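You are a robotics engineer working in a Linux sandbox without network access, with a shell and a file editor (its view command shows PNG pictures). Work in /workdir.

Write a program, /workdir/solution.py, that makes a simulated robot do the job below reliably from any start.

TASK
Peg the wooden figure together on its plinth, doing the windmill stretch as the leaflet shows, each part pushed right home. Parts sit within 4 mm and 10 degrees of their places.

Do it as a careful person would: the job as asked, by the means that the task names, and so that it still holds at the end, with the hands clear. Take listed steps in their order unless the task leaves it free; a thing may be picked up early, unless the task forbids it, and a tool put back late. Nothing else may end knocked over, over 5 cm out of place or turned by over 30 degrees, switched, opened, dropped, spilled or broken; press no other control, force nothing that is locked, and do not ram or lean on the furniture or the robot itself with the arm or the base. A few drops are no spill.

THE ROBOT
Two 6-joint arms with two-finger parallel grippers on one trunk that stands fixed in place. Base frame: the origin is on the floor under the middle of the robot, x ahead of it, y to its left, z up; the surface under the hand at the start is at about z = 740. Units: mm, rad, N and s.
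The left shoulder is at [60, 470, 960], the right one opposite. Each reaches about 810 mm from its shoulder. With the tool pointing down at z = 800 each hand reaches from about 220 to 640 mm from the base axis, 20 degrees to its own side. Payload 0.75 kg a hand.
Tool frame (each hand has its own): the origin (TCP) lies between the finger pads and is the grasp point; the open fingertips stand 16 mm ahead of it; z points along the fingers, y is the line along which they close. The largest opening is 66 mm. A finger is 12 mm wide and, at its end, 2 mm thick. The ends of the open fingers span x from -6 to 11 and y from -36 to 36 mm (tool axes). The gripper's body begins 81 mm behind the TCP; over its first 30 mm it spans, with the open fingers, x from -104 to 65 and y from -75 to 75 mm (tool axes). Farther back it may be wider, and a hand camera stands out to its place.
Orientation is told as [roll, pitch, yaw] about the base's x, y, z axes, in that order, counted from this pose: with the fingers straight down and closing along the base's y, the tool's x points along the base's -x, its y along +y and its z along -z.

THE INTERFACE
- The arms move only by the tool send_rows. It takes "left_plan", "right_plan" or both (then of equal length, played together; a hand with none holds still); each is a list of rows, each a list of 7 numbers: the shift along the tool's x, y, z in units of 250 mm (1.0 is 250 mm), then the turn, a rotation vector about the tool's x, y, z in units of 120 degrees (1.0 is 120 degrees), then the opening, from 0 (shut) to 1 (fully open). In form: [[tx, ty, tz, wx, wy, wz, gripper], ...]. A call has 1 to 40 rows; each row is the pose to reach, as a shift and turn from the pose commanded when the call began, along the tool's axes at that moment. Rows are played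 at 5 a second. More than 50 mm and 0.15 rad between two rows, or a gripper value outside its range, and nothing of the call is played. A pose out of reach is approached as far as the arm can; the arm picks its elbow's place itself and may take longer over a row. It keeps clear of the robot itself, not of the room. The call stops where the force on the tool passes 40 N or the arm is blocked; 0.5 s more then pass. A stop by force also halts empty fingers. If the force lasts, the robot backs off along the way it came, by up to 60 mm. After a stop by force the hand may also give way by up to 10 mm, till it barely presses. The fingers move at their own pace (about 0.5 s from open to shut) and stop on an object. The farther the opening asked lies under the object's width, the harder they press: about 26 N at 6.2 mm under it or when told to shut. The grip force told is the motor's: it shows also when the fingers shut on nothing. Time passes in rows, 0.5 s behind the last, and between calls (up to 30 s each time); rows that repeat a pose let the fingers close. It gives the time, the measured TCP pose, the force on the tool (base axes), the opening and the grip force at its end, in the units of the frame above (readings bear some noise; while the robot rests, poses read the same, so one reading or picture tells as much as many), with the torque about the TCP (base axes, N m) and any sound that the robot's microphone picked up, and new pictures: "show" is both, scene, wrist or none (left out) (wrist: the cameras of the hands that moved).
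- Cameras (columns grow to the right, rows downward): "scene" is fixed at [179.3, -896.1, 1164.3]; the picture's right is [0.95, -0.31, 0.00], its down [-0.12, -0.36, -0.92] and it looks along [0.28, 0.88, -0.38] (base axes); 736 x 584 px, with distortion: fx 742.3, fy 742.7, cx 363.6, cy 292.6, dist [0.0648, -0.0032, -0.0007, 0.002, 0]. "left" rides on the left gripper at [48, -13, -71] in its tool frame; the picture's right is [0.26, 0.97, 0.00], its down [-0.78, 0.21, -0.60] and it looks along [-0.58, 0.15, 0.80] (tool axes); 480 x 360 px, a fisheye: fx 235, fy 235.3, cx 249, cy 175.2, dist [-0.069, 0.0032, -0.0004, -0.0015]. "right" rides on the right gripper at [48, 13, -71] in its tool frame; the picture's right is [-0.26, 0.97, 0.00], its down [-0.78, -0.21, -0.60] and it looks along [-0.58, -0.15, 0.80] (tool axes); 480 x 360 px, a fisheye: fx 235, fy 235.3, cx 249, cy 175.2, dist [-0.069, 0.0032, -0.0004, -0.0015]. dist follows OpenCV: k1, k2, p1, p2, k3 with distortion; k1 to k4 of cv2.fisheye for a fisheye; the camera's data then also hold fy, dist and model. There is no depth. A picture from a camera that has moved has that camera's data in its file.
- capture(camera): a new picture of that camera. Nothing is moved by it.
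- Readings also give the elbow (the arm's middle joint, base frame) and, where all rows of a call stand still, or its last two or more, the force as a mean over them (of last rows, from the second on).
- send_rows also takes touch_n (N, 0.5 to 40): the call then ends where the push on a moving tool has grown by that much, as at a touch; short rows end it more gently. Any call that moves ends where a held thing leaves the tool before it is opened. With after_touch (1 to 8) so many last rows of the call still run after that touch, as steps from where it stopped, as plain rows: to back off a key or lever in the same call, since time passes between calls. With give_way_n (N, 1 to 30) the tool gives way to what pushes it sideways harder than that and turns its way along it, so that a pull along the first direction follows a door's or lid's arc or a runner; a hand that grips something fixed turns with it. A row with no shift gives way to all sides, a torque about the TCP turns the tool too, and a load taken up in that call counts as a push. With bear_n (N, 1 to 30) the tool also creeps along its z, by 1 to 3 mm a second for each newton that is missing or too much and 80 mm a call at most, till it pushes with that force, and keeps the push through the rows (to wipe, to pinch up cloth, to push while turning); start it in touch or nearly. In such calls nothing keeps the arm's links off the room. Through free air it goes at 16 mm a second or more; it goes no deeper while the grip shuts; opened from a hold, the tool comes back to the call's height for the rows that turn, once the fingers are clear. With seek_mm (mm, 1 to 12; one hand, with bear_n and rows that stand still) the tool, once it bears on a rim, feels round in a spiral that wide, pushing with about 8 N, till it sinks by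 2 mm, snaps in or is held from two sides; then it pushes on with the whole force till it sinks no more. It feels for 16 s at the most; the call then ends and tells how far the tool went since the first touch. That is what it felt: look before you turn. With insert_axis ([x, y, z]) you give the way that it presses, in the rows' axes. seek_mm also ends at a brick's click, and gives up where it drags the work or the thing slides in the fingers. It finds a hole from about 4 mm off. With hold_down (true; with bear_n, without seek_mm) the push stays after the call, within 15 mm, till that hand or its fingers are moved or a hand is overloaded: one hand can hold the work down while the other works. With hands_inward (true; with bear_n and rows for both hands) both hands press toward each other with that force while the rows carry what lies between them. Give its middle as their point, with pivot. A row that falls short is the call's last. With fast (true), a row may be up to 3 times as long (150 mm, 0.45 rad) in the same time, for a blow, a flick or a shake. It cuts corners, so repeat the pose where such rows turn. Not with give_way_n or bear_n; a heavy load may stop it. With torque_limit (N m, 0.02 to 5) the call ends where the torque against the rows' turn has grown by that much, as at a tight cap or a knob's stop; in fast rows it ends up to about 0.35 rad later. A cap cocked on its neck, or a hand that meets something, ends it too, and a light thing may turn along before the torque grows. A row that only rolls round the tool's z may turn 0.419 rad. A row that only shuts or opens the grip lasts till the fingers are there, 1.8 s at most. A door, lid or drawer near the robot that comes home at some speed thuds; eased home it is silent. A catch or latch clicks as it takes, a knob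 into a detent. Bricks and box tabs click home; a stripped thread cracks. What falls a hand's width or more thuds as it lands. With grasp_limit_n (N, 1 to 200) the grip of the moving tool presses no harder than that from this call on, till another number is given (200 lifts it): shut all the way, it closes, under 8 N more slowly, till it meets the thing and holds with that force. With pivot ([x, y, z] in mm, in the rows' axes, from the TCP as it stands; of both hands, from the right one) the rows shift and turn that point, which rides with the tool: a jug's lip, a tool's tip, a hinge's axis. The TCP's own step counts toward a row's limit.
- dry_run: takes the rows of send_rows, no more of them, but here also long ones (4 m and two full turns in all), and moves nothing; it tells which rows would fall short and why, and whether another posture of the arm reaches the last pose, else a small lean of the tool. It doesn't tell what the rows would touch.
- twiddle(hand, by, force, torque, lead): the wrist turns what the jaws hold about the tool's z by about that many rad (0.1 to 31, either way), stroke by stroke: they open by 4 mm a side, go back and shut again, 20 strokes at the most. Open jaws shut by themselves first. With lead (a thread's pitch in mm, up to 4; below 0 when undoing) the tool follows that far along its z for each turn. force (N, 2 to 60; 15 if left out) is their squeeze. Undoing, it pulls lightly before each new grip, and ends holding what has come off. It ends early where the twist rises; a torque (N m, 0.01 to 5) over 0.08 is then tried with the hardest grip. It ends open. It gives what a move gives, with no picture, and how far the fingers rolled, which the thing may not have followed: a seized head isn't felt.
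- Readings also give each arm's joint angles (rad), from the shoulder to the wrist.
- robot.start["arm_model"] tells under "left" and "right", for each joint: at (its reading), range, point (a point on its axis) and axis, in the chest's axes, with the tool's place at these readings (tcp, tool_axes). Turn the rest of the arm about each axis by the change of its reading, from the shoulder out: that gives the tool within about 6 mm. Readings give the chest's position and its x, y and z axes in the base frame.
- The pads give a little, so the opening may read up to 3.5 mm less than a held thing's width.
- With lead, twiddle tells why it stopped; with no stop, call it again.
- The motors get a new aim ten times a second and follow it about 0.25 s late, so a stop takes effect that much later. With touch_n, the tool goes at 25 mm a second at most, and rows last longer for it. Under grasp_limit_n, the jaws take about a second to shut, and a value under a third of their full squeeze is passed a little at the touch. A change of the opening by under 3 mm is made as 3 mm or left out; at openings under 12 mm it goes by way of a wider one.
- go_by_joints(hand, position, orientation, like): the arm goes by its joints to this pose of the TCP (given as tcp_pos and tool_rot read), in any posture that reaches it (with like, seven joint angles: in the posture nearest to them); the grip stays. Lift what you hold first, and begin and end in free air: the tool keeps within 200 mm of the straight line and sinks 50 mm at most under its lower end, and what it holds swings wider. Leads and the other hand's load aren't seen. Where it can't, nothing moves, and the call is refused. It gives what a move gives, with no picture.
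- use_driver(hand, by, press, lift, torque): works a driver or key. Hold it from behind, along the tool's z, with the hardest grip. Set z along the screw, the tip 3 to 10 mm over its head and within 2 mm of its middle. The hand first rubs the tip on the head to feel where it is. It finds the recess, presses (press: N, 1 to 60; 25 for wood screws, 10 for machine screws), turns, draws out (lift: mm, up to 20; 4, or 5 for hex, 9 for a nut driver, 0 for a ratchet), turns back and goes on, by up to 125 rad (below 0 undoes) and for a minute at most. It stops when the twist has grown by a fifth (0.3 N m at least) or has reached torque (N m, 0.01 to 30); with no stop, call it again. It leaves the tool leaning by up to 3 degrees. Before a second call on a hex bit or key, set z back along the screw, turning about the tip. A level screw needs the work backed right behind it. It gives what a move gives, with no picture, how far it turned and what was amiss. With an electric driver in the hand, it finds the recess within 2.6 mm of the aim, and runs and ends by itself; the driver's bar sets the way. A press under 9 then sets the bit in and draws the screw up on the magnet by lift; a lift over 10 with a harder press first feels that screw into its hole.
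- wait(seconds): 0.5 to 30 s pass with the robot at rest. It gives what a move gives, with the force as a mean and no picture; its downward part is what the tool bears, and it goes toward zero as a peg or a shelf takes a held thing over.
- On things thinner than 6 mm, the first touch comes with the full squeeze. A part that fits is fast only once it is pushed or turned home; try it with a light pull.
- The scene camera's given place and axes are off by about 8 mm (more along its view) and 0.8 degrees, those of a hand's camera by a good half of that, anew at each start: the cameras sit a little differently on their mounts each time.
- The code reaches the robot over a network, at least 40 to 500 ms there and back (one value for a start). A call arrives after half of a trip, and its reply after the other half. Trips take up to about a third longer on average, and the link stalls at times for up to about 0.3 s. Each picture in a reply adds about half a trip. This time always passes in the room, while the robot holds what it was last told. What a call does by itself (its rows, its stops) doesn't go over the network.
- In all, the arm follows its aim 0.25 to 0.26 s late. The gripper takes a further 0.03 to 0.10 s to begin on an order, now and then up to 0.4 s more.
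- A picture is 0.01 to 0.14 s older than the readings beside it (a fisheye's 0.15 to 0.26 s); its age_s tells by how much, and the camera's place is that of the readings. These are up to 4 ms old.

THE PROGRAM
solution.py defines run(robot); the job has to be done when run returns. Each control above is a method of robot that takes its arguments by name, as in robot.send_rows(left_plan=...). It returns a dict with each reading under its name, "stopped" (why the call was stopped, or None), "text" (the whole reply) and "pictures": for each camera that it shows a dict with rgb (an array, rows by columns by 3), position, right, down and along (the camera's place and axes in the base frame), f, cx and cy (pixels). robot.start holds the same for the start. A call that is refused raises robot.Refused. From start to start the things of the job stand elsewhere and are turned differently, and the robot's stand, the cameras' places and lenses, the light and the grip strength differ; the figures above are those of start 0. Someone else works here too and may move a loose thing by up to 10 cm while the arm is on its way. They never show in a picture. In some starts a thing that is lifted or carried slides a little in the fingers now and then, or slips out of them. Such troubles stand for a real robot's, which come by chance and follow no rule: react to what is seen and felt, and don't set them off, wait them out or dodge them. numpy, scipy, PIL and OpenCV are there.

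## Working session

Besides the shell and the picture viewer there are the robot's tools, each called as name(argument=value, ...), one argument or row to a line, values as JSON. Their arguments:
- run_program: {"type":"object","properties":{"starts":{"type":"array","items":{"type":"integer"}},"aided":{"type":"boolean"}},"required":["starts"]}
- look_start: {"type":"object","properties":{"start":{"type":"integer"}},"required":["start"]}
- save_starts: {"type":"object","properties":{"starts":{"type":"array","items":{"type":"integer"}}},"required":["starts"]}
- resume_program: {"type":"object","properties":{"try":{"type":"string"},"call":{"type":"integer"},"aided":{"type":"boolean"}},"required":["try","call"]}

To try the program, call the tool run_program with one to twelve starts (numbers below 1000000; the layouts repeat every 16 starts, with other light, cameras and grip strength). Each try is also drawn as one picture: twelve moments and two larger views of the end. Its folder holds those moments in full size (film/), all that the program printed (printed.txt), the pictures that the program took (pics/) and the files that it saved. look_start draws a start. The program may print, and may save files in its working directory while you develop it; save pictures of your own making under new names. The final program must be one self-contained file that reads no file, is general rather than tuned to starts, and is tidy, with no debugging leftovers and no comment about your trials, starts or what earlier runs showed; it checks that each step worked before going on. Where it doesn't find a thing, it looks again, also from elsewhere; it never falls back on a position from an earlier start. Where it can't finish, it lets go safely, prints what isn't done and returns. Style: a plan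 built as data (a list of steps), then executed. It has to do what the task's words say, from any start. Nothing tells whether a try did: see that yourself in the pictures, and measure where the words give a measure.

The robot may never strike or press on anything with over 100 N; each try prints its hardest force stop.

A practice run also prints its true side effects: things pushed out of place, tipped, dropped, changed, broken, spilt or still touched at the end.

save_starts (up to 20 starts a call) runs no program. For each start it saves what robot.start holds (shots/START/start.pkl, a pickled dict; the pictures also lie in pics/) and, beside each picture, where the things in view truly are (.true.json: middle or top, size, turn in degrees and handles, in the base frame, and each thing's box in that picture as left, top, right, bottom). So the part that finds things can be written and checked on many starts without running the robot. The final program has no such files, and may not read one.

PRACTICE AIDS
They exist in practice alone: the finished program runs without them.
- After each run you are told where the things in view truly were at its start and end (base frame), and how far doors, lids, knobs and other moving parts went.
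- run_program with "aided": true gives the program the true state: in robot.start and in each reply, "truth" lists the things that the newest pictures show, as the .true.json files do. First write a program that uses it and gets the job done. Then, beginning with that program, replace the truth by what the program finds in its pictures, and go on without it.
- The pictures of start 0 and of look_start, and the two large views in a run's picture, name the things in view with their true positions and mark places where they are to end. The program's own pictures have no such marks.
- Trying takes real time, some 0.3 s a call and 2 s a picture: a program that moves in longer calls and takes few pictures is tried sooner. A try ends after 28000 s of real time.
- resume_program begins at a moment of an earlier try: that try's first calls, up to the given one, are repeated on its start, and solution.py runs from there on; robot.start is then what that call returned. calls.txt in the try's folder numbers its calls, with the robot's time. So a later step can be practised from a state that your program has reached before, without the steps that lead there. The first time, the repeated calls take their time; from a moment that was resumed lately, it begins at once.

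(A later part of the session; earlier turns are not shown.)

run_program(
  starts=[128,129,131,133,134,135,137,139,140,142],
  aided=true,
)

```text
start 128: the program ran to its end; ended at 952 s after 610 calls; force stops 0; side effects: none; picture: runs/044_start128/film.png
truly, at the start (base frame, mm): toy shoe middle [552.0, -172.0, 766.0], turned -78.0 degrees; toy shoe middle [268.0, -378.0, 766.0], turned 139.0 degrees; figure shin middle [376.0, 76.0, 787.0], turned -172.0 degrees; figure shin middle [361.0, -364.0, 787.0], turned -10.0 degrees; figure thigh middle [309.0, 50.0, 789.0], turned -121.0 degrees; figure thigh middle [510.0, -402.0, 789.0], turned -13.0 degrees; hip block middle [516.0, -291.0, 771.0], turned 163.0 degrees; pegged arm middle [550.0, 140.0, 821.0], turned -90.0 degrees; figure trunk middle [498.0, 50.0, 807.0], turned -90.0 degrees; wristband arm middle [560.0, -380.0, 813.0], turned -90.0 degrees; figure head middle [555.0, -48.0, 780.0], turned 58.0 degrees; weighted plinth middle [410.0, -125.0, 763.0], turned -90.0 degrees; figure kit board middle [435.0, -125.0, 778.0], turned -90.0 degrees; kneading disc middle [320.0, -525.0, 751.0], turned -90.0 degrees; kneading disc middle [438.0, -525.0, 751.0], turned -90.0 degrees; idler gear middle [545.0, -510.0, 750.0], turned -90.0 degrees
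truly, at the end (base frame, mm): toy shoe middle [451.0, -158.0, 784.0], turned -89.0 degrees; toy shoe middle [452.0, -92.0, 784.0], turned -90.0 degrees; figure shin middle [465.0, -158.0, 829.0], turned 174.0 degrees; figure shin middle [466.0, -92.0, 829.0], turned 170.0 degrees; figure thigh middle [466.0, -92.0, 897.0], turned -37.0 degrees; figure thigh middle [465.0, -158.0, 897.0], turned 155.0 degrees; hip block middle [465.0, -125.0, 949.0], turned -90.0 degrees; pegged arm middle [365.0, -125.0, 839.0], turned -52.0 degrees; figure trunk middle [404.0, -125.0, 959.0], turned -90.0 degrees; wristband arm middle [366.0, -125.0, 1071.0], turned 31.0 degrees; figure head middle [307.0, -124.0, 961.0], turned -169.0 degrees; kneading disc middle [320.0, -525.0, 751.0], turned -90.0 degrees; massage knob middle [291.0, -620.0, 753.0], turned 90.0 degrees; kneading disc middle [438.0, -525.0, 751.0], turned -90.0 degrees; massage knob middle [291.0, -680.0, 753.0], turned 90.0 degrees; idler gear middle [545.0, -510.0, 750.0], turned -90.0 degrees
the figure is built

start 129: the program ran to its end; ended at 873 s after 635 calls; force stops 0; side effects: none; picture: runs/044_start129/film.png
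truly, at the start (base frame, mm): toy shoe middle [440.0, 51.0, 766.0], turned -77.0 degrees; toy shoe middle [373.0, -437.0, 764.0], turned 177.0 degrees; figure shin middle [458.0, 124.0, 787.0], turned 134.0 degrees; figure shin middle [588.0, -378.0, 787.0], turned 146.0 degrees; figure thigh middle [369.0, 9.0, 789.0], turned -180.0 degrees; figure thigh middle [692.0, -135.0, 789.0], turned 75.0 degrees; hip block middle [617.0, -291.0, 771.0], turned -36.0 degrees; pegged arm middle [650.0, 140.0, 821.0], turned -90.0 degrees; figure trunk middle [598.0, 50.0, 807.0], turned -90.0 degrees; wristband arm middle [660.0, -380.0, 813.0], turned -90.0 degrees; figure head middle [380.0, -282.0, 780.0], turned -76.0 degrees; weighted plinth middle [510.0, -125.0, 763.0], turned -90.0 degrees; figure kit board middle [535.0, -125.0, 778.0], turned -90.0 degrees; kneading disc middle [420.0, -525.0, 751.0], turned -90.0 degrees
truly, at the end (base frame, mm): toy shoe middle [551.0, -159.0, 784.0], turned -88.0 degrees; toy shoe middle [552.0, -93.0, 784.0], turned -88.0 degrees; figure shin middle [565.0, -158.0, 829.0], turned 57.0 degrees; figure shin middle [566.0, -92.0, 829.0], turned -154.0 degrees; figure thigh middle [566.0, -92.0, 897.0], turned -123.0 degrees; figure thigh middle [566.0, -158.0, 897.0], turned 96.0 degrees; hip block middle [566.0, -125.0, 949.0], turned 89.0 degrees; pegged arm middle [466.0, -125.0, 839.0], turned -168.0 degrees; figure trunk middle [504.0, -125.0, 959.0], turned -90.0 degrees; wristband arm middle [466.0, -125.0, 1071.0], turned -54.0 degrees; figure head middle [408.0, -125.0, 962.0], turned 146.0 degrees; kneading disc middle [420.0, -525.0, 751.0], turned -90.0 degrees; massage knob middle [391.0, -620.0, 753.0],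 turned 90.0 degrees; massage knob middle [391.0, -680.0, 753.0], turned 90.0 degrees; kneading disc middle [538.0, -525.0, 751.0], turned -90.0 degrees; massage knob middle [391.0, -740.0, 753.0], turned 90.0 degrees
the figure is built

start 131: the program ran to its end; ended at 1067 s after 638 calls; force stops 0; side effects: none; picture: runs/044_start131/film.png
truly, at the start (base frame, mm): toy shoe middle [428.0, 56.0, 766.0], turned -14.0 degrees; toy shoe middle [351.0, -138.0, 762.0], turned -1.0 degrees; figure shin middle [391.0, 148.0, 787.0], turned -72.0 degrees; figure shin middle [604.0, -304.0, 787.0], turned -64.0 degrees; figure thigh middle [481.0, 140.0, 789.0], turned -171.0 degrees; figure thigh middle [686.0, -273.0, 789.0], turned 35.0 degrees; hip block middle [668.0, -153.0, 771.0], turned 90.0 degrees; pegged arm middle [650.0, 140.0, 821.0], turned -90.0 degrees; figure trunk middle [598.0, 50.0, 807.0], turned -90.0 degrees; wristband arm middle [660.0, -380.0, 813.0], turned -90.0 degrees; figure head middle [458.0, -281.0, 780.0], turned -66.0 degrees; massage knob middle [391.0, -740.0, 753.0], turned 90.0 degrees; massage knob middle [391.0, -680.0, 753.0], turned 90.0 degrees; massage knob middle [391.0, -800.0, 753.0], turned 90.0 degrees; massage knob middle [391.0, -620.0, 753.0], turned 90.0 degrees; machine housing middle [511.0, -710.0, 765.0], turned -90.0 degrees
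truly, at the end (base frame, mm): toy shoe middle [551.0, -92.0, 784.0], turned -89.0 degrees; toy shoe middle [551.0, -158.0, 784.0], turned -89.0 degrees; figure shin middle [565.0, -158.0, 829.0], turned -65.0 degrees; figure shin middle [565.0, -92.0, 829.0], turned 42.0 degrees; figure thigh middle [565.0, -158.0, 897.0], turned 155.0 degrees; figure thigh middle [565.0, -92.0, 897.0], turned -88.0 degrees; hip block middle [565.0, -125.0, 949.0], turned 90.0 degrees; pegged arm middle [465.0, -125.0, 839.0], turned -106.0 degrees; figure trunk middle [504.0, -125.0, 959.0], turned -90.0 degrees; wristband arm middle [465.0, -125.0, 1071.0], turned -47.0 degrees; figure head middle [407.0, -126.0, 961.0], turned -82.0 degrees; kneading disc middle [420.0, -525.0, 751.0], turned -90.0 degrees; massage knob middle [391.0, -620.0, 753.0], turned 90.0 degrees; massage knob middle [391.0, -680.0, 753.0], turned 90.0 degrees; kneading disc middle [538.0, -525.0, 751.0], turned -90.0 degrees; massage knob middle [391.0, -740.0, 753.0], turned 90.0 degrees
the figure is built

start 133: the program ran to its end; ended at 1111 s after 633 calls; force stops 0; side effects: none; picture: runs/044_start133/film.png
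truly, at the start (base frame, mm): toy shoe middle [407.0, 239.0, 766.0], turned -93.0 degrees; toy shoe middle [652.0, -288.0, 762.0], turned -88.0 degrees; figure shin middle [326.0, 7.0, 787.0], turned 120.0 degrees; figure shin middle [361.0, -288.0, 779.0], turned 3.0 degrees; figure thigh middle [402.0, 167.0, 789.0], turned -27.0 degrees; figure thigh middle [507.0, -210.0, 789.0], turned 115.0 degrees; hip block middle [591.0, -124.0, 771.0], turned 85.0 degrees; pegged arm middle [600.0, 290.0, 821.0], turned -90.0 degrees; figure trunk middle [548.0, 200.0, 807.0], turned -90.0 degrees; wristband arm middle [610.0, -230.0, 813.0], turned -90.0 degrees; figure head middle [320.0, 72.0, 780.0], turned 15.0 degrees; massage knob middle [341.0, -650.0, 753.0], turned 90.0 degrees; massage knob middle [341.0, -590.0, 753.0], turned 90.0 degrees; machine housing middle [461.0, -560.0, 765.0], turned -90.0 degrees; massage knob middle [341.0, -530.0, 753.0], turned 90.0 degrees; machine cover middle [438.0, -778.0, 752.0], turned 0.0 degrees
truly, at the end (base frame, mm): toy shoe middle [502.0, 59.0, 784.0], turned -92.0 degrees; toy shoe middle [502.0, -9.0, 784.0], turned -87.0 degrees; figure shin middle [516.0, 58.0, 829.0], turned 165.0 degrees; figure shin middle [516.0, -8.0, 829.0], turned 134.0 degrees; figure thigh middle [516.0, 58.0, 897.0], turned -121.0 degrees; figure thigh middle [516.0, -8.0, 897.0], turned -127.0 degrees; hip block middle [516.0, 25.0, 949.0], turned -90.0 degrees; pegged arm middle [416.0, 25.0, 839.0], turned -24.0 degrees; figure trunk middle [454.0, 25.0, 959.0], turned -90.0 degrees; wristband arm middle [416.0, 25.0, 1071.0], turned 6.0 degrees; figure head middle [358.0, 25.0, 961.0], turned 130.0 degrees; massage knob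 middle [341.0, -470.0, 753.0], turned 90.0 degrees; massage knob middle [341.0, -530.0, 753.0], turned 90.0 degrees; massage knob middle [341.0, -590.0, 753.0], turned 90.0 degrees; kneading disc middle [370.0, -375.0, 751.0], turned -90.0 degrees; massage knob middle [341.0, -650.0, 753.0], turned 90.0 degrees
the figure is built

start 134: the program ran to its end; ended at 1234 s after 808 calls; force stops 1, the hardest at 40 N; side effects: none; picture: runs/044_start134/film.png
truly, at the start (base frame, mm): toy shoe middle [369.0, 241.0, 763.0], turned 167.0 degrees; toy shoe middle [442.0, -266.0, 766.0], turned 167.0 degrees; figure shin middle [459.0, 142.0, 787.0], turned 25.0 degrees; figure shin middle [372.0, -69.0, 787.0], turned -132.0 degrees; figure thigh middle [583.0, 221.0, 789.0], turned 97.0 degrees; figure thigh middle [368.0, -296.0, 789.0], turned 124.0 degrees; hip block middle [679.0, -210.0, 771.0], turned -94.0 degrees; pegged arm middle [650.0, 190.0, 821.0], turned -90.0 degrees; figure trunk middle [598.0, 100.0, 807.0], turned -90.0 degrees; wristband arm middle [660.0, -330.0, 813.0], turned -90.0 degrees; figure head middle [370.0, -215.0, 780.0], turned -137.0 degrees; weighted plinth middle [510.0, -75.0, 763.0], turned -90.0 degrees; figure kit board middle [535.0, -75.0, 778.0], turned -90.0 degrees
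truly, at the end (base frame, mm): toy shoe middle [573.0, -106.0, 784.0], turned -92.0 degrees; toy shoe middle [577.0, -40.0, 784.0], turned -93.0 degrees; figure shin middle [587.0, -107.0, 829.0], turned 55.0 degrees; figure shin middle [592.0, -41.0, 829.0], turned 164.0 degrees; figure thigh middle [587.0, -107.0, 897.0], turned 50.0 degrees; figure thigh middle [592.0, -41.0, 897.0], turned 49.0 degrees; hip block middle [589.0, -74.0, 949.0], turned 86.0 degrees; pegged arm middle [489.0, -68.0, 839.0], turned -72.0 degrees; figure trunk middle [528.0, -70.0, 959.0], turned -93.0 degrees; wristband arm middle [490.0, -68.0, 1071.0], turned -12.0 degrees; figure head middle [432.0, -65.0, 961.0], turned -105.0 degrees; kneading disc middle [420.0, -475.0, 751.0], turned -90.0 degrees; massage knob middle [391.0, -570.0, 753.0], turned 90.0 degrees; massage knob middle [391.0, -630.0, 753.0], turned 90.0 degrees; massage knob middle [391.0, -690.0, 753.0], turned 90.0 degrees; kneading disc middle [538.0, -475.0, 751.0], turned -90.0 degrees
the figure is built

start 135: the program ran to its end; ended at 1092 s after 728 calls; force stops 0; side effects: none; picture: runs/044_start135/film.png
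truly, at the start (base frame, mm): toy shoe middle [378.0, 214.0, 766.0], turned 37.0 degrees; toy shoe middle [560.0, -332.0, 766.0], turned -174.0 degrees; figure shin middle [379.0, 143.0, 787.0], turned 56.0 degrees; figure shin middle [408.0, -206.0, 787.0], turned -30.0 degrees; figure thigh middle [357.0, 80.0, 789.0], turned -5.0 degrees; figure thigh middle [702.0, -349.0, 776.0], turned -104.0 degrees; hip block middle [613.0, -127.0, 771.0], turned -99.0 degrees; pegged arm middle [600.0, 190.0, 821.0], turned -90.0 degrees; figure trunk middle [548.0, 100.0, 807.0], turned -90.0 degrees; wristband arm middle [610.0, -330.0, 813.0], turned -90.0 degrees; figure head middle [355.0, -344.0, 780.0], turned 30.0 degrees; massage knob middle [341.0, -750.0, 753.0], turned 90.0 degrees; massage knob middle [341.0, -690.0, 753.0], turned 90.0 degrees; massage knob middle [341.0, -630.0, 753.0], turned 90.0 degrees; machine housing middle [461.0, -660.0, 765.0], turned -90.0 degrees; massage knob middle [341.0, -570.0, 753.0], turned 90.0 degrees
truly, at the end (base frame, mm): toy shoe middle [501.0, -109.0, 784.0], turned -88.0 degrees; toy shoe middle [501.0, -43.0, 784.0], turned -88.0 degrees; figure shin middle [515.0, -108.0, 829.0], turned 59.0 degrees; figure shin middle [516.0, -42.0, 829.0], turned 107.0 degrees; figure thigh middle [516.0, -42.0, 897.0], turned -76.0 degrees; figure thigh middle [515.0, -108.0, 897.0], turned -33.0 degrees; hip block middle [516.0, -75.0, 949.0], turned -91.0 degrees; pegged arm middle [416.0, -75.0, 839.0], turned -54.0 degrees; figure trunk middle [454.0, -75.0, 959.0], turned -90.0 degrees; wristband arm middle [416.0, -75.0, 1071.0], turned 6.0 degrees; figure head middle [358.0, -75.0, 962.0], turned -89.0 degrees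; kneading disc middle [370.0, -475.0, 751.0], turned -90.0 degrees; massage knob middle [341.0, -570.0, 753.0], turned 90.0 degrees; massage knob middle [341.0, -630.0, 753.0], turned 90.0 degrees; kneading disc middle [488.0, -475.0, 751.0], turned -90.0 degrees; massage knob middle [341.0, -690.0, 753.0], turned 90.0 degrees
the figure is built

start 137: the program ran to its end; ended at 1083 s after 775 calls; force stops 0; side effects: none; picture: runs/044_start137/film.png
truly, at the start (base frame, mm): toy shoe middle [323.0, -106.0, 766.0], turned -172.0 degrees; toy shoe middle [523.0, -206.0, 766.0], turned 146.0 degrees; figure shin middle [329.0, 115.0, 787.0], turned -3.0 degrees; figure shin middle [594.0, 5.0, 787.0], turned -5.0 degrees; figure thigh middle [486.0, 217.0, 789.0], turned 13.0 degrees; figure thigh middle [627.0, -105.0, 789.0], turned 55.0 degrees; hip block middle [600.0, -220.0, 771.0], turned -90.0 degrees; pegged arm middle [600.0, 190.0, 821.0], turned -90.0 degrees; figure trunk middle [438.0, 70.0, 789.0], turned 86.0 degrees; wristband arm middle [610.0, -330.0, 813.0], turned -90.0 degrees; figure head middle [561.0, -357.0, 780.0], turned 86.0 degrees; weighted plinth middle [460.0, -75.0, 763.0], turned -90.0 degrees; figure kit board middle [485.0, -75.0, 778.0], turned -90.0 degrees; kneading disc middle [370.0, -475.0, 751.0], turned -90.0 degrees; kneading disc middle [488.0, -475.0, 751.0], turned -90.0 degrees
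truly, at the end (base frame, mm): toy shoe middle [502.0, -42.0, 784.0], turned -90.0 degrees; toy shoe middle [501.0, -108.0, 784.0], turned -90.0 degrees; figure shin middle [516.0, -41.0, 829.0], turned -34.0 degrees; figure shin middle [516.0, -107.0, 829.0], turned -103.0 degrees; figure thigh middle [516.0, -41.0, 897.0], turned 70.0 degrees; figure thigh middle [516.0, -107.0, 897.0], turned 53.0 degrees; hip block middle [515.0, -74.0, 949.0], turned 90.0 degrees; pegged arm middle [415.0, -75.0, 839.0], turned -49.0 degrees; figure trunk middle [454.0, -75.0, 960.0], turned -89.0 degrees; wristband arm middle [415.0, -75.0, 1071.0], turned -115.0 degrees; figure head middle [357.0, -76.0, 961.0], turned -82.0 degrees; kneading disc middle [370.0, -475.0, 751.0], turned -90.0 degrees; massage knob middle [341.0, -570.0, 753.0], turned 90.0 degrees; massage knob middle [341.0, -630.0, 753.0], turned 90.0 degrees; kneading disc middle [488.0, -475.0, 751.0], turned -90.0 degrees; massage knob middle [341.0, -690.0, 753.0], turned 90.0 degrees
the figure is built

start 139: the program ran to its end; ended at 1211 s after 603 calls; force stops 0; side effects: none; picture: runs/044_start139/film.png
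truly, at the start (base frame, mm): toy shoe middle [390.0, 98.0, 766.0], turned 174.0 degrees; toy shoe middle [486.0, -424.0, 766.0], turned -61.0 degrees; figure shin middle [279.0, -247.0, 787.0], turned -169.0 degrees; figure shin middle [401.0, -285.0, 787.0], turned -38.0 degrees; figure thigh middle [649.0, 89.0, 759.0], turned -86.0 degrees; figure thigh middle [267.0, -318.0, 789.0], turned -88.0 degrees; hip block middle [550.0, -320.0, 771.0], turned -90.0 degrees; pegged arm middle [550.0, 90.0, 821.0], turned -90.0 degrees; figure trunk middle [498.0, 0.0, 807.0], turned -90.0 degrees; wristband arm middle [560.0, -430.0, 813.0], turned -90.0 degrees; figure head middle [357.0, -343.0, 780.0], turned 95.0 degrees; weighted plinth middle [410.0, -175.0, 763.0], turned -90.0 degrees; kneading disc middle [438.0, -575.0, 751.0], turned -90.0 degrees; kneading disc middle [320.0, -575.0, 751.0], turned -90.0 degrees; figure kit board middle [435.0, -175.0, 778.0], turned -90.0 degrees; idler gear middle [545.0, -560.0, 750.0], turned -90.0 degrees
truly, at the end (base frame, mm): toy shoe middle [452.0, -208.0, 784.0], turned -91.0 degrees; toy shoe middle [451.0, -142.0, 784.0], turned -89.0 degrees; figure shin middle [466.0, -208.0, 829.0], turned 154.0 degrees; figure shin middle [465.0, -142.0, 829.0], turned -73.0 degrees; figure thigh middle [466.0, -207.0, 897.0], turned 80.0 degrees; figure thigh middle [465.0, -141.0, 897.0], turned 172.0 degrees; hip block middle [465.0, -174.0, 949.0], turned 90.0 degrees; pegged arm middle [365.0, -175.0, 839.0], turned -138.0 degrees; figure trunk middle [404.0, -175.0, 959.0], turned -89.0 degrees; wristband arm middle [366.0, -175.0, 1071.0], turned -134.0 degrees; figure head middle [308.0, -176.0, 962.0],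 turned 96.0 degrees; kneading disc middle [320.0, -575.0, 751.0], turned -90.0 degrees; kneading disc middle [438.0, -575.0, 751.0], turned -90.0 degrees; massage knob middle [291.0, -670.0, 753.0], turned 90.0 degrees; massage knob middle [291.0, -730.0, 753.0], turned 90.0 degrees; idler gear middle [545.0, -560.0, 750.0], turned -90.0 degrees
the figure is built

start 140: the program ran to its end; ended at 1500 s after 971 calls; force stops 0; side effects: none; picture: runs/044_start140/film.png
truly, at the start (base frame, mm): toy shoe middle [591.0, -65.0, 766.0], turned -169.0 degrees; toy shoe middle [545.0, -356.0, 766.0], turned 174.0 degrees; figure shin middle [533.0, 223.0, 787.0], turned -161.0 degrees; figure shin middle [438.0, -209.0, 787.0], turned 12.0 degrees; figure thigh middle [646.0, 133.0, 789.0], turned 77.0 degrees; figure thigh middle [320.0, -151.0, 789.0], turned -17.0 degrees; hip block middle [600.0, -220.0, 771.0], turned -90.0 degrees; pegged arm middle [600.0, 190.0, 821.0], turned -90.0 degrees; figure trunk middle [488.0, 67.0, 789.0], turned 85.0 degrees; wristband arm middle [610.0, -330.0, 813.0], turned -90.0 degrees; figure head middle [319.0, -65.0, 780.0], turned -14.0 degrees; weighted plinth middle [460.0, -75.0, 763.0], turned -90.0 degrees; figure kit board middle [485.0, -75.0, 778.0], turned -90.0 degrees
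truly, at the end (base frame, mm): toy shoe middle [502.0, -108.0, 784.0], turned -89.0 degrees; toy shoe middle [502.0, -41.0, 784.0], turned -90.0 degrees; figure shin middle [516.0, -107.0, 829.0], turned 176.0 degrees; figure shin middle [516.0, -41.0, 829.0], turned 77.0 degrees; figure thigh middle [516.0, -107.0, 897.0], turned 89.0 degrees; figure thigh middle [516.0, -41.0, 897.0], turned -171.0 degrees; hip block middle [516.0, -74.0, 949.0], turned 90.0 degrees; pegged arm middle [416.0, -75.0, 839.0], turned -138.0 degrees; figure trunk middle [454.0, -74.0, 960.0], turned -90.0 degrees; wristband arm middle [416.0, -75.0, 1071.0], turned 13.0 degrees; figure head middle [358.0, -74.0, 962.0], turned -88.0 degrees; massage knob middle [341.0, -570.0, 753.0], turned 90.0 degrees; kneading disc middle [370.0, -475.0, 751.0], turned -90.0 degrees; massage knob middle [341.0, -630.0, 753.0], turned 90.0 degrees; kneading disc middle [488.0, -475.0, 751.0], turned -90.0 degrees; massage knob middle [341.0, -690.0, 753.0], turned 90.0 degrees
the figure is built

start 142: the program ran to its end; ended at 1047 s after 692 calls; force stops 0; side effects: none; picture: runs/044_start142/film.png
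truly, at the start (base frame, mm): toy shoe middle [596.0, -109.0, 766.0], turned 155.0 degrees; toy shoe middle [277.0, -402.0, 766.0], turned 13.0 degrees; figure shin middle [367.0, 165.0, 787.0], turned 112.0 degrees; figure shin middle [462.0, -313.0, 787.0], turned -81.0 degrees; figure thigh middle [478.0, 150.0, 789.0], turned -25.0 degrees; figure thigh middle [374.0, -492.0, 759.0], turned -7.0 degrees; hip block middle [545.0, -255.0, 771.0], turned -2.0 degrees; pegged arm middle [550.0, 140.0, 821.0], turned -90.0 degrees; figure trunk middle [439.0, 34.0, 789.0], turned 84.0 degrees; wristband arm middle [560.0, -380.0, 813.0], turned -90.0 degrees; figure head middle [312.0, 3.0, 780.0], turned -52.0 degrees; weighted plinth middle [410.0, -125.0, 763.0], turned -90.0 degrees; figure kit board middle [435.0, -125.0, 778.0], turned -90.0 degrees
truly, at the end (base frame, mm): toy shoe middle [451.0, -158.0, 784.0], turned -89.0 degrees; toy shoe middle [451.0, -92.0, 784.0], turned -89.0 degrees; figure shin middle [466.0, -158.0, 829.0], turned 176.0 degrees; figure shin middle [465.0, -91.0, 829.0], turned 114.0 degrees; figure thigh middle [465.0, -92.0, 897.0], turned 0.0 degrees; figure thigh middle [466.0, -158.0, 897.0], turned 136.0 degrees; hip block middle [466.0, -124.0, 949.0], turned -90.0 degrees; pegged arm middle [365.0, -125.0, 839.0], turned -43.0 degrees; figure trunk middle [404.0, -125.0, 959.0], turned -90.0 degrees; wristband arm middle [365.0, -125.0, 1071.0], turned 17.0 degrees; figure head middle [307.0, -125.0, 961.0], turned -90.0 degrees; kneading disc middle [319.0, -526.0, 751.0], turned -91.0 degrees; massage knob middle [291.0, -620.0, 753.0], turned 90.0 degrees; kneading disc middle [432.0, -524.0, 751.0], turned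 -87.0 degrees; massage knob middle [291.0, -680.0, 753.0], turned 90.0 degrees; idler gear middle [545.0, -510.0, 750.0], turned -90.0 degrees
the figure is built
```

```bash
cd /workdir; ls; wc -l dev/*.py; cat solution.py
```

```text
dev
dev_028
dev_032
dev_035
dev_037
dev_043
old
pics
runs
shots
solution.py
start0
tools
view
   196 dev/arm.py
   113 dev/belief.py
  2504 dev/built.py
   233 dev/cam.py
    70 dev/exp1.py
   334 dev/find.py
   235 dev/geom.py
   436 dev/handle.py
   145 dev/harness.py
   257 dev/holds.py
   250 dev/job.py
    96 dev/kit.py
    78 dev/lib.py
   177 dev/room.py
    39 dev/tap.py
   177 dev/world.py
  5340 total
import sys; sys.path.insert(0,'/workdir/dev')
from harness import run_logged as run
```

```bash
cd /workdir; for d in runs/044_*; do echo == $d; grep -n TROUBLE $d/notes.txt | cut -c1-200; done
```

```text
== runs/044_start128
== runs/044_start129
== runs/044_start131
195:[225] TROUBLE the thigh is not where it should be
241:[276] TROUBLE the thigh gave way to the hand
== runs/044_start133
== runs/044_start134
470:[549] TROUBLE the trunk is not where it should be
472:[550] TROUBLE the left arm stopped: stopped in row 1 (left hand): the force on the tool passed its limit at 40 N (the readings are from after the stop); the commanded pose is now the measured one
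536:[620] TROUBLE there is no clear way for the right arm
== runs/044_start135
== runs/044_start137
== runs/044_start139
== runs/044_start140
359:[434] TROUBLE the right arm stopped: stopped in row 39 (right hand): the held thing left the tool; the commanded pose is now the measured one
== runs/044_start142
309:[368] TROUBLE the right arm stopped: stopped in row 10 (right hand): the held thing left the tool; the commanded pose is now the measured one
529:[619] TROUBLE the head lies otherwise than it seemed
```

```bash
cd /workdir; awk -v a=500 -v b=640 '{n=substr($1,2)+0} n>=a&&n<=b' runs/044_start134/notes.txt | cut -c1-220
```

```text
[500]    inch [ -2.8   2.6 -11.9   0.2   1.3   0. ] dq [-20.  -53.2  53.8   3.9 -73.1 -16. ] ov0.0
[501]    look 89/99 pegged arm mid[646.9 193.3 840.9] grip[-1.   0.5 -1.6  0.6  0.7  0.6] true [647 193 841] yaw0 tilt1 foot769 
[501]  - bring
[504]    look 77/96 49/52 pegged arm mid[468.5 -76.4 878.3] rel[  5.6  -0.7  40.3  -1.9  -0.5 -19.7] grip[-0.7  0.5 -0.5  0.7  0.2  0.6] true [468 -77 880] yaw25 tilt2 foot807 
[507]    look 71/96 45/48 pegged arm mid[467.4 -76.  861.3] rel[ 2.7  1.9 23.3 -0.3 -1.6  1.7] grip[-0.8  0.6 -0.5  0.8  0.2  0.6] true [467 -76 863] yaw27 tilt2 foot790 
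[510]    look 72/97 43/47 pegged arm mid[465.3 -76.9 860.3] rel[ 0.4  0.8 22.4  0.2 -2.   2.1] grip[-0.8  0.6 -0.5  0.9  0.2  0.7] true [465 -77 862] yaw27 tilt2 foot789 
[513]    look 71/92 44/48 pegged arm mid[463.4 -77.3 856.7] rel[-1.8 -0.2 18.8  0.6 -1.9  1.6] grip[-0.8  0.6 -0.5  1.   0.2  0.8] true [463 -77 858] yaw27 tilt2 foot785 
[514]    inch [-0.6 -1.3 -0.4  1.1  0.4  1. ] dq [  8.7  -0.1  15.6  31.1 -29.2 -40. ] ov0.0
[515]    inch [ 0.4  0.2 -3.2  1.1  0.6  0.6] dq [  5.5  -0.2   9.5  13.9 -13.6 -12. ] ov0.0
[516]    inch [ 0.7 -2.8  2.9  0.7 -0.3  0.9] dq [ -5.4   0.1 -12.2  11.   13.8  -9. ] ov0.0
[517]    inch [-0.  -1.6  1.3  0.9 -0.2  0.9] dq [-0.7 -0.7  5.4 -0.1  1.7  0. ] ov0.0
[519]    look 69/92 49/53 pegged arm mid[465.2 -76.6 854.2] rel[ 0.2 -0.2 16.2  0.1 -0.9  0.9] grip[-0.8  0.6 -0.5  1.   0.2  0.8] true [465 -77 856] yaw26 tilt1 foot783 
[520]    inch [-0.5 -0.9 -0.6  1.   0.3  0.4] dq [  3.6   0.2   6.9   0.  -14.2   0. ] ov0.0
[521]    inch [-0.1 -0.5 -0.8  0.8  0.4  0.5] dq [ 1.1 -0.3  1.1  1.2 -1.5 -5. ] ov0.0
[522]    inch [ 1.1 -1.3  0.2  0.4  0.1  0.2] dq [  2.2   0.6   0.8  23.   -6.9 -19. ] ov0.0
[523]    inch [-0.7 -0.2 -0.8  0.6  0.2  0.8] dq [-4.9 -0.6  3.  -7.2 13.5 -2. ] ov0.0
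[524]    inch [ 2.4 -0.6  3.3 -0.1  0.7 -1.1] dq [ 16.8  -0.3  12.3  37.  -52.6 -26. ] ov0.0
[524]    LOWER [6] -> 9.2 [ 1.4 -0.8] F [ 0.  -1.2  1.9] pegged arm mid[467.7 -75.8 847.2] rel[ 1.6 -0.3  9.2  0.7  0.3 -1.1] grip[-0.8  0.6 -0.5  1.   0.2  0.8]
[525]    inch [ 1.8 -1.4  3.1  0.  -0.5  0. ] dq [ -0.1   0.4 -10.6  -3.9   5.7  12. ] ov0.0
[526]    inch [-1.3 -1.4 -0.   0.7 -1.1  1.1] dq [-13.1  -0.3  -5.2 -19.   36.   16. ] ov0.0
[527]    inch [-1.  -0.9 -0.4  1.  -0.2  1.1] dq [ -8.3   0.5  -2.9 -24.2  25.2  13. ] ov0.0
[529]    look 71/93 42/46 pegged arm mid[463.9 -75.9 852.5] rel[-1.5  0.  14.5  0.4 -1.   1.1] grip[-0.6  0.6 -0.6  1.   0.5  0.8] true [464 -76 855] yaw26 tilt1 foot782 
[530]    inch [-0.7 -0.6 -2.2  0.7  0.6  0.4] dq [  6.3  -0.1  10.2  17.2 -23.5 -20. ] ov0.0
[531]    inch [ 1.5 -1.2  2.5  0.4 -0.2  0.9] dq [-0.9 -0.1 -8.7  9.  12.4 -6. ] ov0.0
[532]    inch [-1.3  0.6 -2.7  0.8  0.1  0.7] dq [ -2.2  -0.3  15.2  10.   -1.9 -12. ] ov0.0
[533]    inch [-0.  -3.5  3.3  1.1 -0.5 -0.2] dq [  0.4  -0.4 -17.6 -14.9  -5.   38. ] ov0.0
[534]    inch [ 1.2  1.2 -1.4 -0.7  1.7 -0.8] dq [ 18.7  -0.2  35.7  49.9 -55.8 -87. ] ov0.0
[534]    LOWER [6] -> 4.5 [-0.9  0.3] F [ 2.3 -5.6  0.5] pegged arm mid[466.3 -73.9 842.5] rel[-1.2 -0.1  4.5  1.4  1.3 -0.8] grip[-0.6  0.6 -0.6  1.   0.5  0.8]
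[535]    inch [ 1.7  0.7  0.6 -0.8  1.4 -1.9] dq [  4.5  -0.1   8.   40.2 -17.2 -26. ] ov0.0
[536]    inch [ 1.7  1.5  0.1 -1.3  2.  -2.5] dq [  6.7   0.   10.3  22.9 -23.  -28. ] ov0.0
[537]    inch [ 2.3  1.6  1.6 -1.7  1.8 -2.7] dq [  2.2  -0.3   5.8  36.9  -5.  -38. ] ov0.0
[537]    LOWER (3, 0, -1.5) -> 0.1 [-0.  -0.7] F [-1.1  2.8  2.1] pegged arm mid[467.4 -73.6 838. ] rel[-0.  -0.7  0.1  1.2  2.2 -2.7] grip[-0.6  0.6 -0.6  1.   0.5  0.8]
[540]    look 75/94 50/55 pegged arm mid[467.7 -72.9 838.4] rel[-0.1  0.   0.5  1.3  2.2 -3.2] grip[-0.7  0.7 -1.2  1.3  0.8  0.8] true [467 -73 840] yaw21 tilt2 foot767 
[540]    PUSH True
[540]  - let go
[542]    plinth [ 0.1  0.1  0.2 -0.   0.  -0.3] true [510 -75 763] yaw0 tilt0 foot749
[544]    look 92/106 72/73 pegged arm mid[465.3 -74.8 838.1] rel[-0.2 -0.2  0.   0.1  0.4  0. ] true [465 -75 839] yaw21 tilt0 foot767 
[545]    look    
[545]    plan trunk 38 2 legs 1s
[545] == take trunk left tilt 55  at (25, 0, 51) t=795 -> [386.4  23.2 754.8]
[547]    look 124/179 trunk mid[600.5 101.3 805.9] tilt1.3 true [599 102 808] yaw-1 tilt2 foot748 
[549]    look 1/163 trunk mid[600.5 101.3 805.9] tilt1.3 true [634 103 809] yaw-8 tilt7 foot745 BAD board:15/74 plinth:5/44
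[549]    REFIT 0.15
[549] TROUBLE the trunk is not where it should be
[550]    STOP stopped in row 1 (left hand): the force on the tool passed its limit at 40 N (the readings are from after the stop); the commanded pose is now the measured one
[550] TROUBLE the left arm stopped: stopped in row 1 (left hand): the force on the tool passed its limit at 40 N (the readings are from after the stop); the commanded pose is now the measured one
[552]    look    BAD board:44/596 plinth:23/238 pegged:1/72 wristb:6/77 head:7/51 shoe:5/49 shoe:13/50
[553]    look    BAD board:43/595 plinth:20/238 pegged:1/73 wristb:6/77 shin:0/31 head:4/51 shoe:5/49 shoe:12/50
[553]    RECONSIDER 6 [ 17.8 -31.6  -0.    0.   -0.    3.4] 0.63 236 
[553]    find trunk 0.47 1 views [671.1 108.3 812.1] tilt 97 true [634  99 807] yaw-4 tilt0 foot749
[553]    find wristband arm 1.51 1 views [ 668.3 -336.1  811.4] tilt 0 true [ 669 -334  813] yaw-3 tilt0 foot749
[553]    find head 1.26 1 views [ 385.5 -202.2  778.3] tilt 0 true [ 386 -202  780] yaw-50 tilt0 foot749
[553]    find trunk 0.31 1 views [668.3  99.3 799.4] tilt 130 true [634  99 807] yaw-4 tilt0 foot749
[555]    look    BAD board:13/243
[555]    find trunk 0.54 2 views [650.8  95.4 809.6] tilt 94 true [634  99 807] yaw-4 tilt0 foot749
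[557]    look    BAD board:25/309
[557]    find trunk 0.65 3 views [652.3 103.9 802.4] tilt 94 true [634  99 807] yaw-4 tilt0 foot749
[560]    look    BAD board:17/126
[560]    find trunk 1.20 4 views [634.6  99.1 805.7] tilt 0 true [634  99 807] yaw-4 tilt0 foot749
[560]    plan trunk 46 2 legs 1s
[560] == take trunk left tilt 55 flip at (23, 0, 48) t=832 -> [386.5  23.2 754.8]
[562]    look 123/160 trunk mid[636.   99.2 805.8] tilt0.2 true [634  99 807] yaw-4 tilt0 foot749 BAD board:12/115
[564]    look 98/136 trunk mid[635.7  99.3 805.9] tilt0.2 true [634  99 807] yaw-4 tilt0 foot749 BAD board:8/106
[566]    look 84/106 trunk mid[635.8  99.4 806. ] tilt0.1 true [634  99 807] yaw-3 tilt0 foot749 BAD board:6/105
[567]    inch [ 0.4  0.4  0.7 -0.4  0.1 -0.5] dq [  5.6   1.5   3.8  10.8 -19.2  -7. ] ov0.0
[568]    look 81/99 trunk mid[635.8  99.4 806. ] tilt0.1 true [634  99 807] yaw-3 tilt0 foot749 BAD board:5/97
[571]    look 85/104 trunk mid[635.6 100.  806.5] grip[-0.3  0.1 -0.6  1.1  0.3  0.1] true [634  99 807] yaw-3 tilt0 foot749 BAD board:8/100
[571]    holds 65.4 grip [31.5, 31.5]
[572]    inch [-0.2 -0.5 -1.4  0.5 -0.1  0.5] dq [ -4.5   2.1 -10.4 -16.2  17.9  18. ] ov0.8
[573]    inch [-0.2 -1.3 -2.6  1.1 -0.2  1. ] dq [ -5.1   1.1 -12.2 -17.   20.2  21. ] ov0.8
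[574]    inch [-0.9 -1.6 -1.6  1.6 -1.   2.7] dq [-11.9   0.7 -15.9  -7.   46.1  -2. ] ov0.8
[575]    inch [-1.5 -3.7 -2.5  3.3 -2.3  6.3] dq [-24.4   0.8 -59.9 -52.8 109.5  52. ] ov0.9
[576]    look 83/101 trunk mid[633.8  98.3 836.8] grip[-0.5  0.2 -1.   1.  -0.1  0.2] true [632  97 838] yaw3 tilt4 foot774 BAD board:10/86
[576]  - bring
[579]    look 56/105 58/64 trunk mid[449.   45.5 816.3] rel[-10.6   0.2  27.3  -0.3  -0.8   0.2] grip[-0.5  0.3 -1.5  0.9 -0.3  0.1] true [448  45 819] yaw20 tilt28 foot726 BAD board:3/80 board:39/593
[582]    look 53/104 62/64 trunk mid[444.8  42.  808.7] rel[-12.   -2.9  18.5   0.3   0.1   0.7] grip[-0.6  0.2 -1.6  0.9 -0.5  0.2] true [444  41 811] yaw21 tilt29 foot718 BAD board:1/57 board:41/580
[585]    look 56/103 64/70 trunk mid[445.4  44.3 800.4] rel[-6.1 -0.1 11.4 -0.4 -0.8  0.9] grip[-0.5  0.3 -1.6  0.9 -0.4  0.2] true [445  44 803] yaw21 tilt28 foot710 BAD board:0/42 board:40/563
[587]    look 58/104 63/69 trunk mid[445.4  44.2 800.3] rel[-6.3 -0.2 11.3 -0.3 -0.8  0.9] grip[-0.6  0.3 -1.7  0.9 -0.5  0.2] true [445  44 802] yaw21 tilt28 foot710 BAD board:0/41 board:43/563
[588]    inch [-0.8  0.3  0.3  0.9  0.3 -0.1] dq [  1.7   1.2  21.   -0.3 -27.8  -2. ] ov0.1
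[589]    inch [ 0.8  0.8 -0.7 -0.2  0.1  0.2] dq [  4.9   0.4  17.    2.2 -31.1 -17. ] ov0.1
[590]    inch [-0.1  0.6  0.8 -0.2  0.   0.1] dq [-1.9  0.4  5.2  3.  -6.  -5. ] ov0.1
[591]    inch [ 0.2  0.3  2.4 -0.1 -0.5 -0.4] dq [-2.5 -0.4  5.2 11.9 -6.7 -2. ] ov0.1
[591]    LOWER (2, -1, -3) -> -0.4 [0.5 0.1] F [-1.3  3.8  8. ] trunk mid[445.7  44.8 786.6] rel[ 0.9  0.3 -0.5 -0.4  0.  -0.4] grip[-0.6  0.3 -1.7  0.9 -0.5  0.2]
[591]  - let go
[593]    inch [-0.   0.4  1.1  0.2 -0.2 -0.2] dq [-16.5  -0.1  14.8  10.2  -5.1 -22. ] ov0.0
[594]    inch [ 1.2 -1.5 -0.3  0.4  0.3  0.4] dq [-13.8  -0.6 -22.9 -16.8  36.6   0. ] ov0.0
[595]    inch [-1.5 -1.   1.1  2.8  0.7  0.9] dq [  2.6  -0.2 -57.5  -9.3  90.6  43. ] ov0.0
[596]    inch [ 0.1  1.5 -3.9  0.3  0.1  0.2] dq [  1.2 -54.6 -21.6 -13.5  72.8  40. ] ov0.0
[596]    plinth [24.2  4.9  0.3 -0.   0.  -3.7] true [534 -71 763] yaw-4 tilt0 foot749
[597]    look 113/152 trunk mid[446.4  44.4 786.9] rel[ 0.1 -0.3  0.2  0.2 -0.3 -0.4] true [445  44 789] yaw20 tilt29 foot696 BAD board:9/121
[598]    look    BAD board:47/597
[598] == take trunk right tilt 55  at (25, 0, 51) t=891 -> seat
[602]    look 166/189 trunk mid[446.2  42.3 786.8] tilt29.2 true [445  43 789] yaw20 tilt29 foot696 BAD board:0/119
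[604]    look 97/175 trunk mid[446.3  42.7 786.7] tilt29.2 true [446  44 789] yaw20 tilt29 foot696 BAD board:0/71
[606]    look 90/169 trunk mid[446.4  42.6 786.6] tilt29.3 true [446  44 789] yaw20 tilt29 foot697 BAD board:0/49
[607]    inch [-0.8 -0.7 -2.5  0.6 -0.5  0.4] dq [ -1.6   2.6  11.6  -8.9 -25.4   9. ] ov0.0
[608]    look 100/166 trunk mid[446.5  42.6 786.6] tilt29.3 true [446  44 789] yaw20 tilt29 foot696 BAD board:0/45
[609]    inch [ 0.8  0.8  1.6  1.2 -0.1  0.1] dq [ -3.3  -0.  -15.8  13.9  12.2  -6. ] ov0.0
[610]    look 77/159 trunk mid[446.5  42.7 786.6] tilt29.3 true [446  44 789] yaw20 tilt29 foot696 BAD board:0/39
[611]    inch [-0.7 -0.6 -2.   0.5 -0.6  0.7] dq [  4.1   0.5  12.3 -16.7  -7.    0. ] ov0.0
[612]    look 123/163 trunk mid[446.5  42.7 786.5] tilt29.3 true [446  44 789] yaw20 tilt29 foot696 BAD board:0/46
[615]    look 123/161 trunk mid[446.8  42.7 786.7] grip[-1.8 -0.3 -1.6  0.6  0.5 -0.1] true [446  43 789] yaw20 tilt29 foot696 BAD board:0/46
[615]    holds 64.2 grip [33.0, 32.9]
[616]    inch [ 0.4  1.3  2.7 -0.   0.3 -0.6] dq [  0.3  -0.3 -21.3   9.   25.8  -2. ] ov0.8
[617]    inch [ 1.1 -0.7 -1.3 -0.8 -0.  -0.2] dq [ 0.2 -0.1  0.1 -8.9  8.1 -7. ] ov0.7
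[618]    inch [-0.4  0.9  0.3 -1.1  0.7 -0.6] dq [  1.6  -0.  -27.7  18.9  37.3 -11. ] ov0.8
[619]    inch [-1.2  0.6 -4.2 -2.7  1.3 -1.3] dq [  4.2  -0.1 -59.4   9.   90.7 -17. ] ov0.8
[620]    look 124/159 trunk mid[445.6  43.  813.9] grip[-1.9  0.  -1.6  0.4  0.5 -0. ] true [445  43 816] yaw19 tilt32 foot720 BAD board:0/57
[620]  - bring
[620] TROUBLE there is no clear way for the right arm
[621] PUT AWAY
[621]  - bring
[625]    look 127/161 64/74 trunk mid[ 606.  -236.3  821.3] rel[-18.4  -0.3  32.1   2.3  -0.3   0.1] grip[-1.9 -0.  -3.   0.3  2.1 -0.1] true [ 605 -235  823] yaw0 tilt31 foot729 BAD board:14/72 board:61/528
[628]    look 126/161 65/76 trunk mid[ 606.2 -234.2  802.5] rel[-9.   1.1 15.6  2.2  0.6 -0.2] grip[-2.   0.  -3.1  0.2  2.1 -0.2] true [ 606 -232  804] yaw0 tilt31 foot710 BAD board:64/504
[631]    look 128/160 61/70 trunk mid[ 606.6 -235.8  801.1] rel[-8.1 -0.3 14.6  2.3  1.1 -1.2] grip[-1.9  0.  -3.2  0.2  2.2 -0.2] true [ 606 -235  803] yaw-1 tilt31 foot708 BAD board:65/500
[632]    inch [-0.2 -0.7 -1.  -0.7  1.2 -0.5] dq [ -1.5   1.1  37.1 -25.8 -57.1  34. ] ov0.0
[634]    look 120/161 71/84 trunk mid[ 604.9 -236.7  793. ] rel[-4.6 -0.9  6.   1.3  0.4 -0.8] grip[-1.9  0.1 -3.2  0.2  2.3 -0.2] true [ 604 -236  795] yaw0 tilt30 foot701 BAD board:62/496
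[635]    inch [-0.9  0.8 -1.  -0.5  0.9  0.2] dq [  2.   -0.8  10.4  -7.1 -19.2   1. ] ov0.0
[636]    inch [ 3.   2.1  2.9 -0.   0.3 -0.3] dq [ -1.2   0.2 -12.7   0.1   1.4   7. ] ov0.0
[637]    inch [-0.8 -0.9 -1.4 -0.6  0.8 -0.4] dq [  0.5  -0.2  14.5 -10.2   0.6   9. ] ov0.0
[638]    inch [ 0.6  1.2  0.7 -0.8  0.5  0.1] dq [ 2.6  0.3 -7.  -1.7  1.7 -7. ] ov0.0
[639]    inch [-0.9  0.3 -0.5  0.3  0.  -0.2] dq [ -3.6  -0.3  25.1  -9.  -39.2  23. ] ov0.0
[640]    inch [ 1.1 -0.5  1.4  1.  -0.6  0.1] dq [ -6.5  -0.2   9.2  -0.1 -28.   -2. ] ov0.0
```

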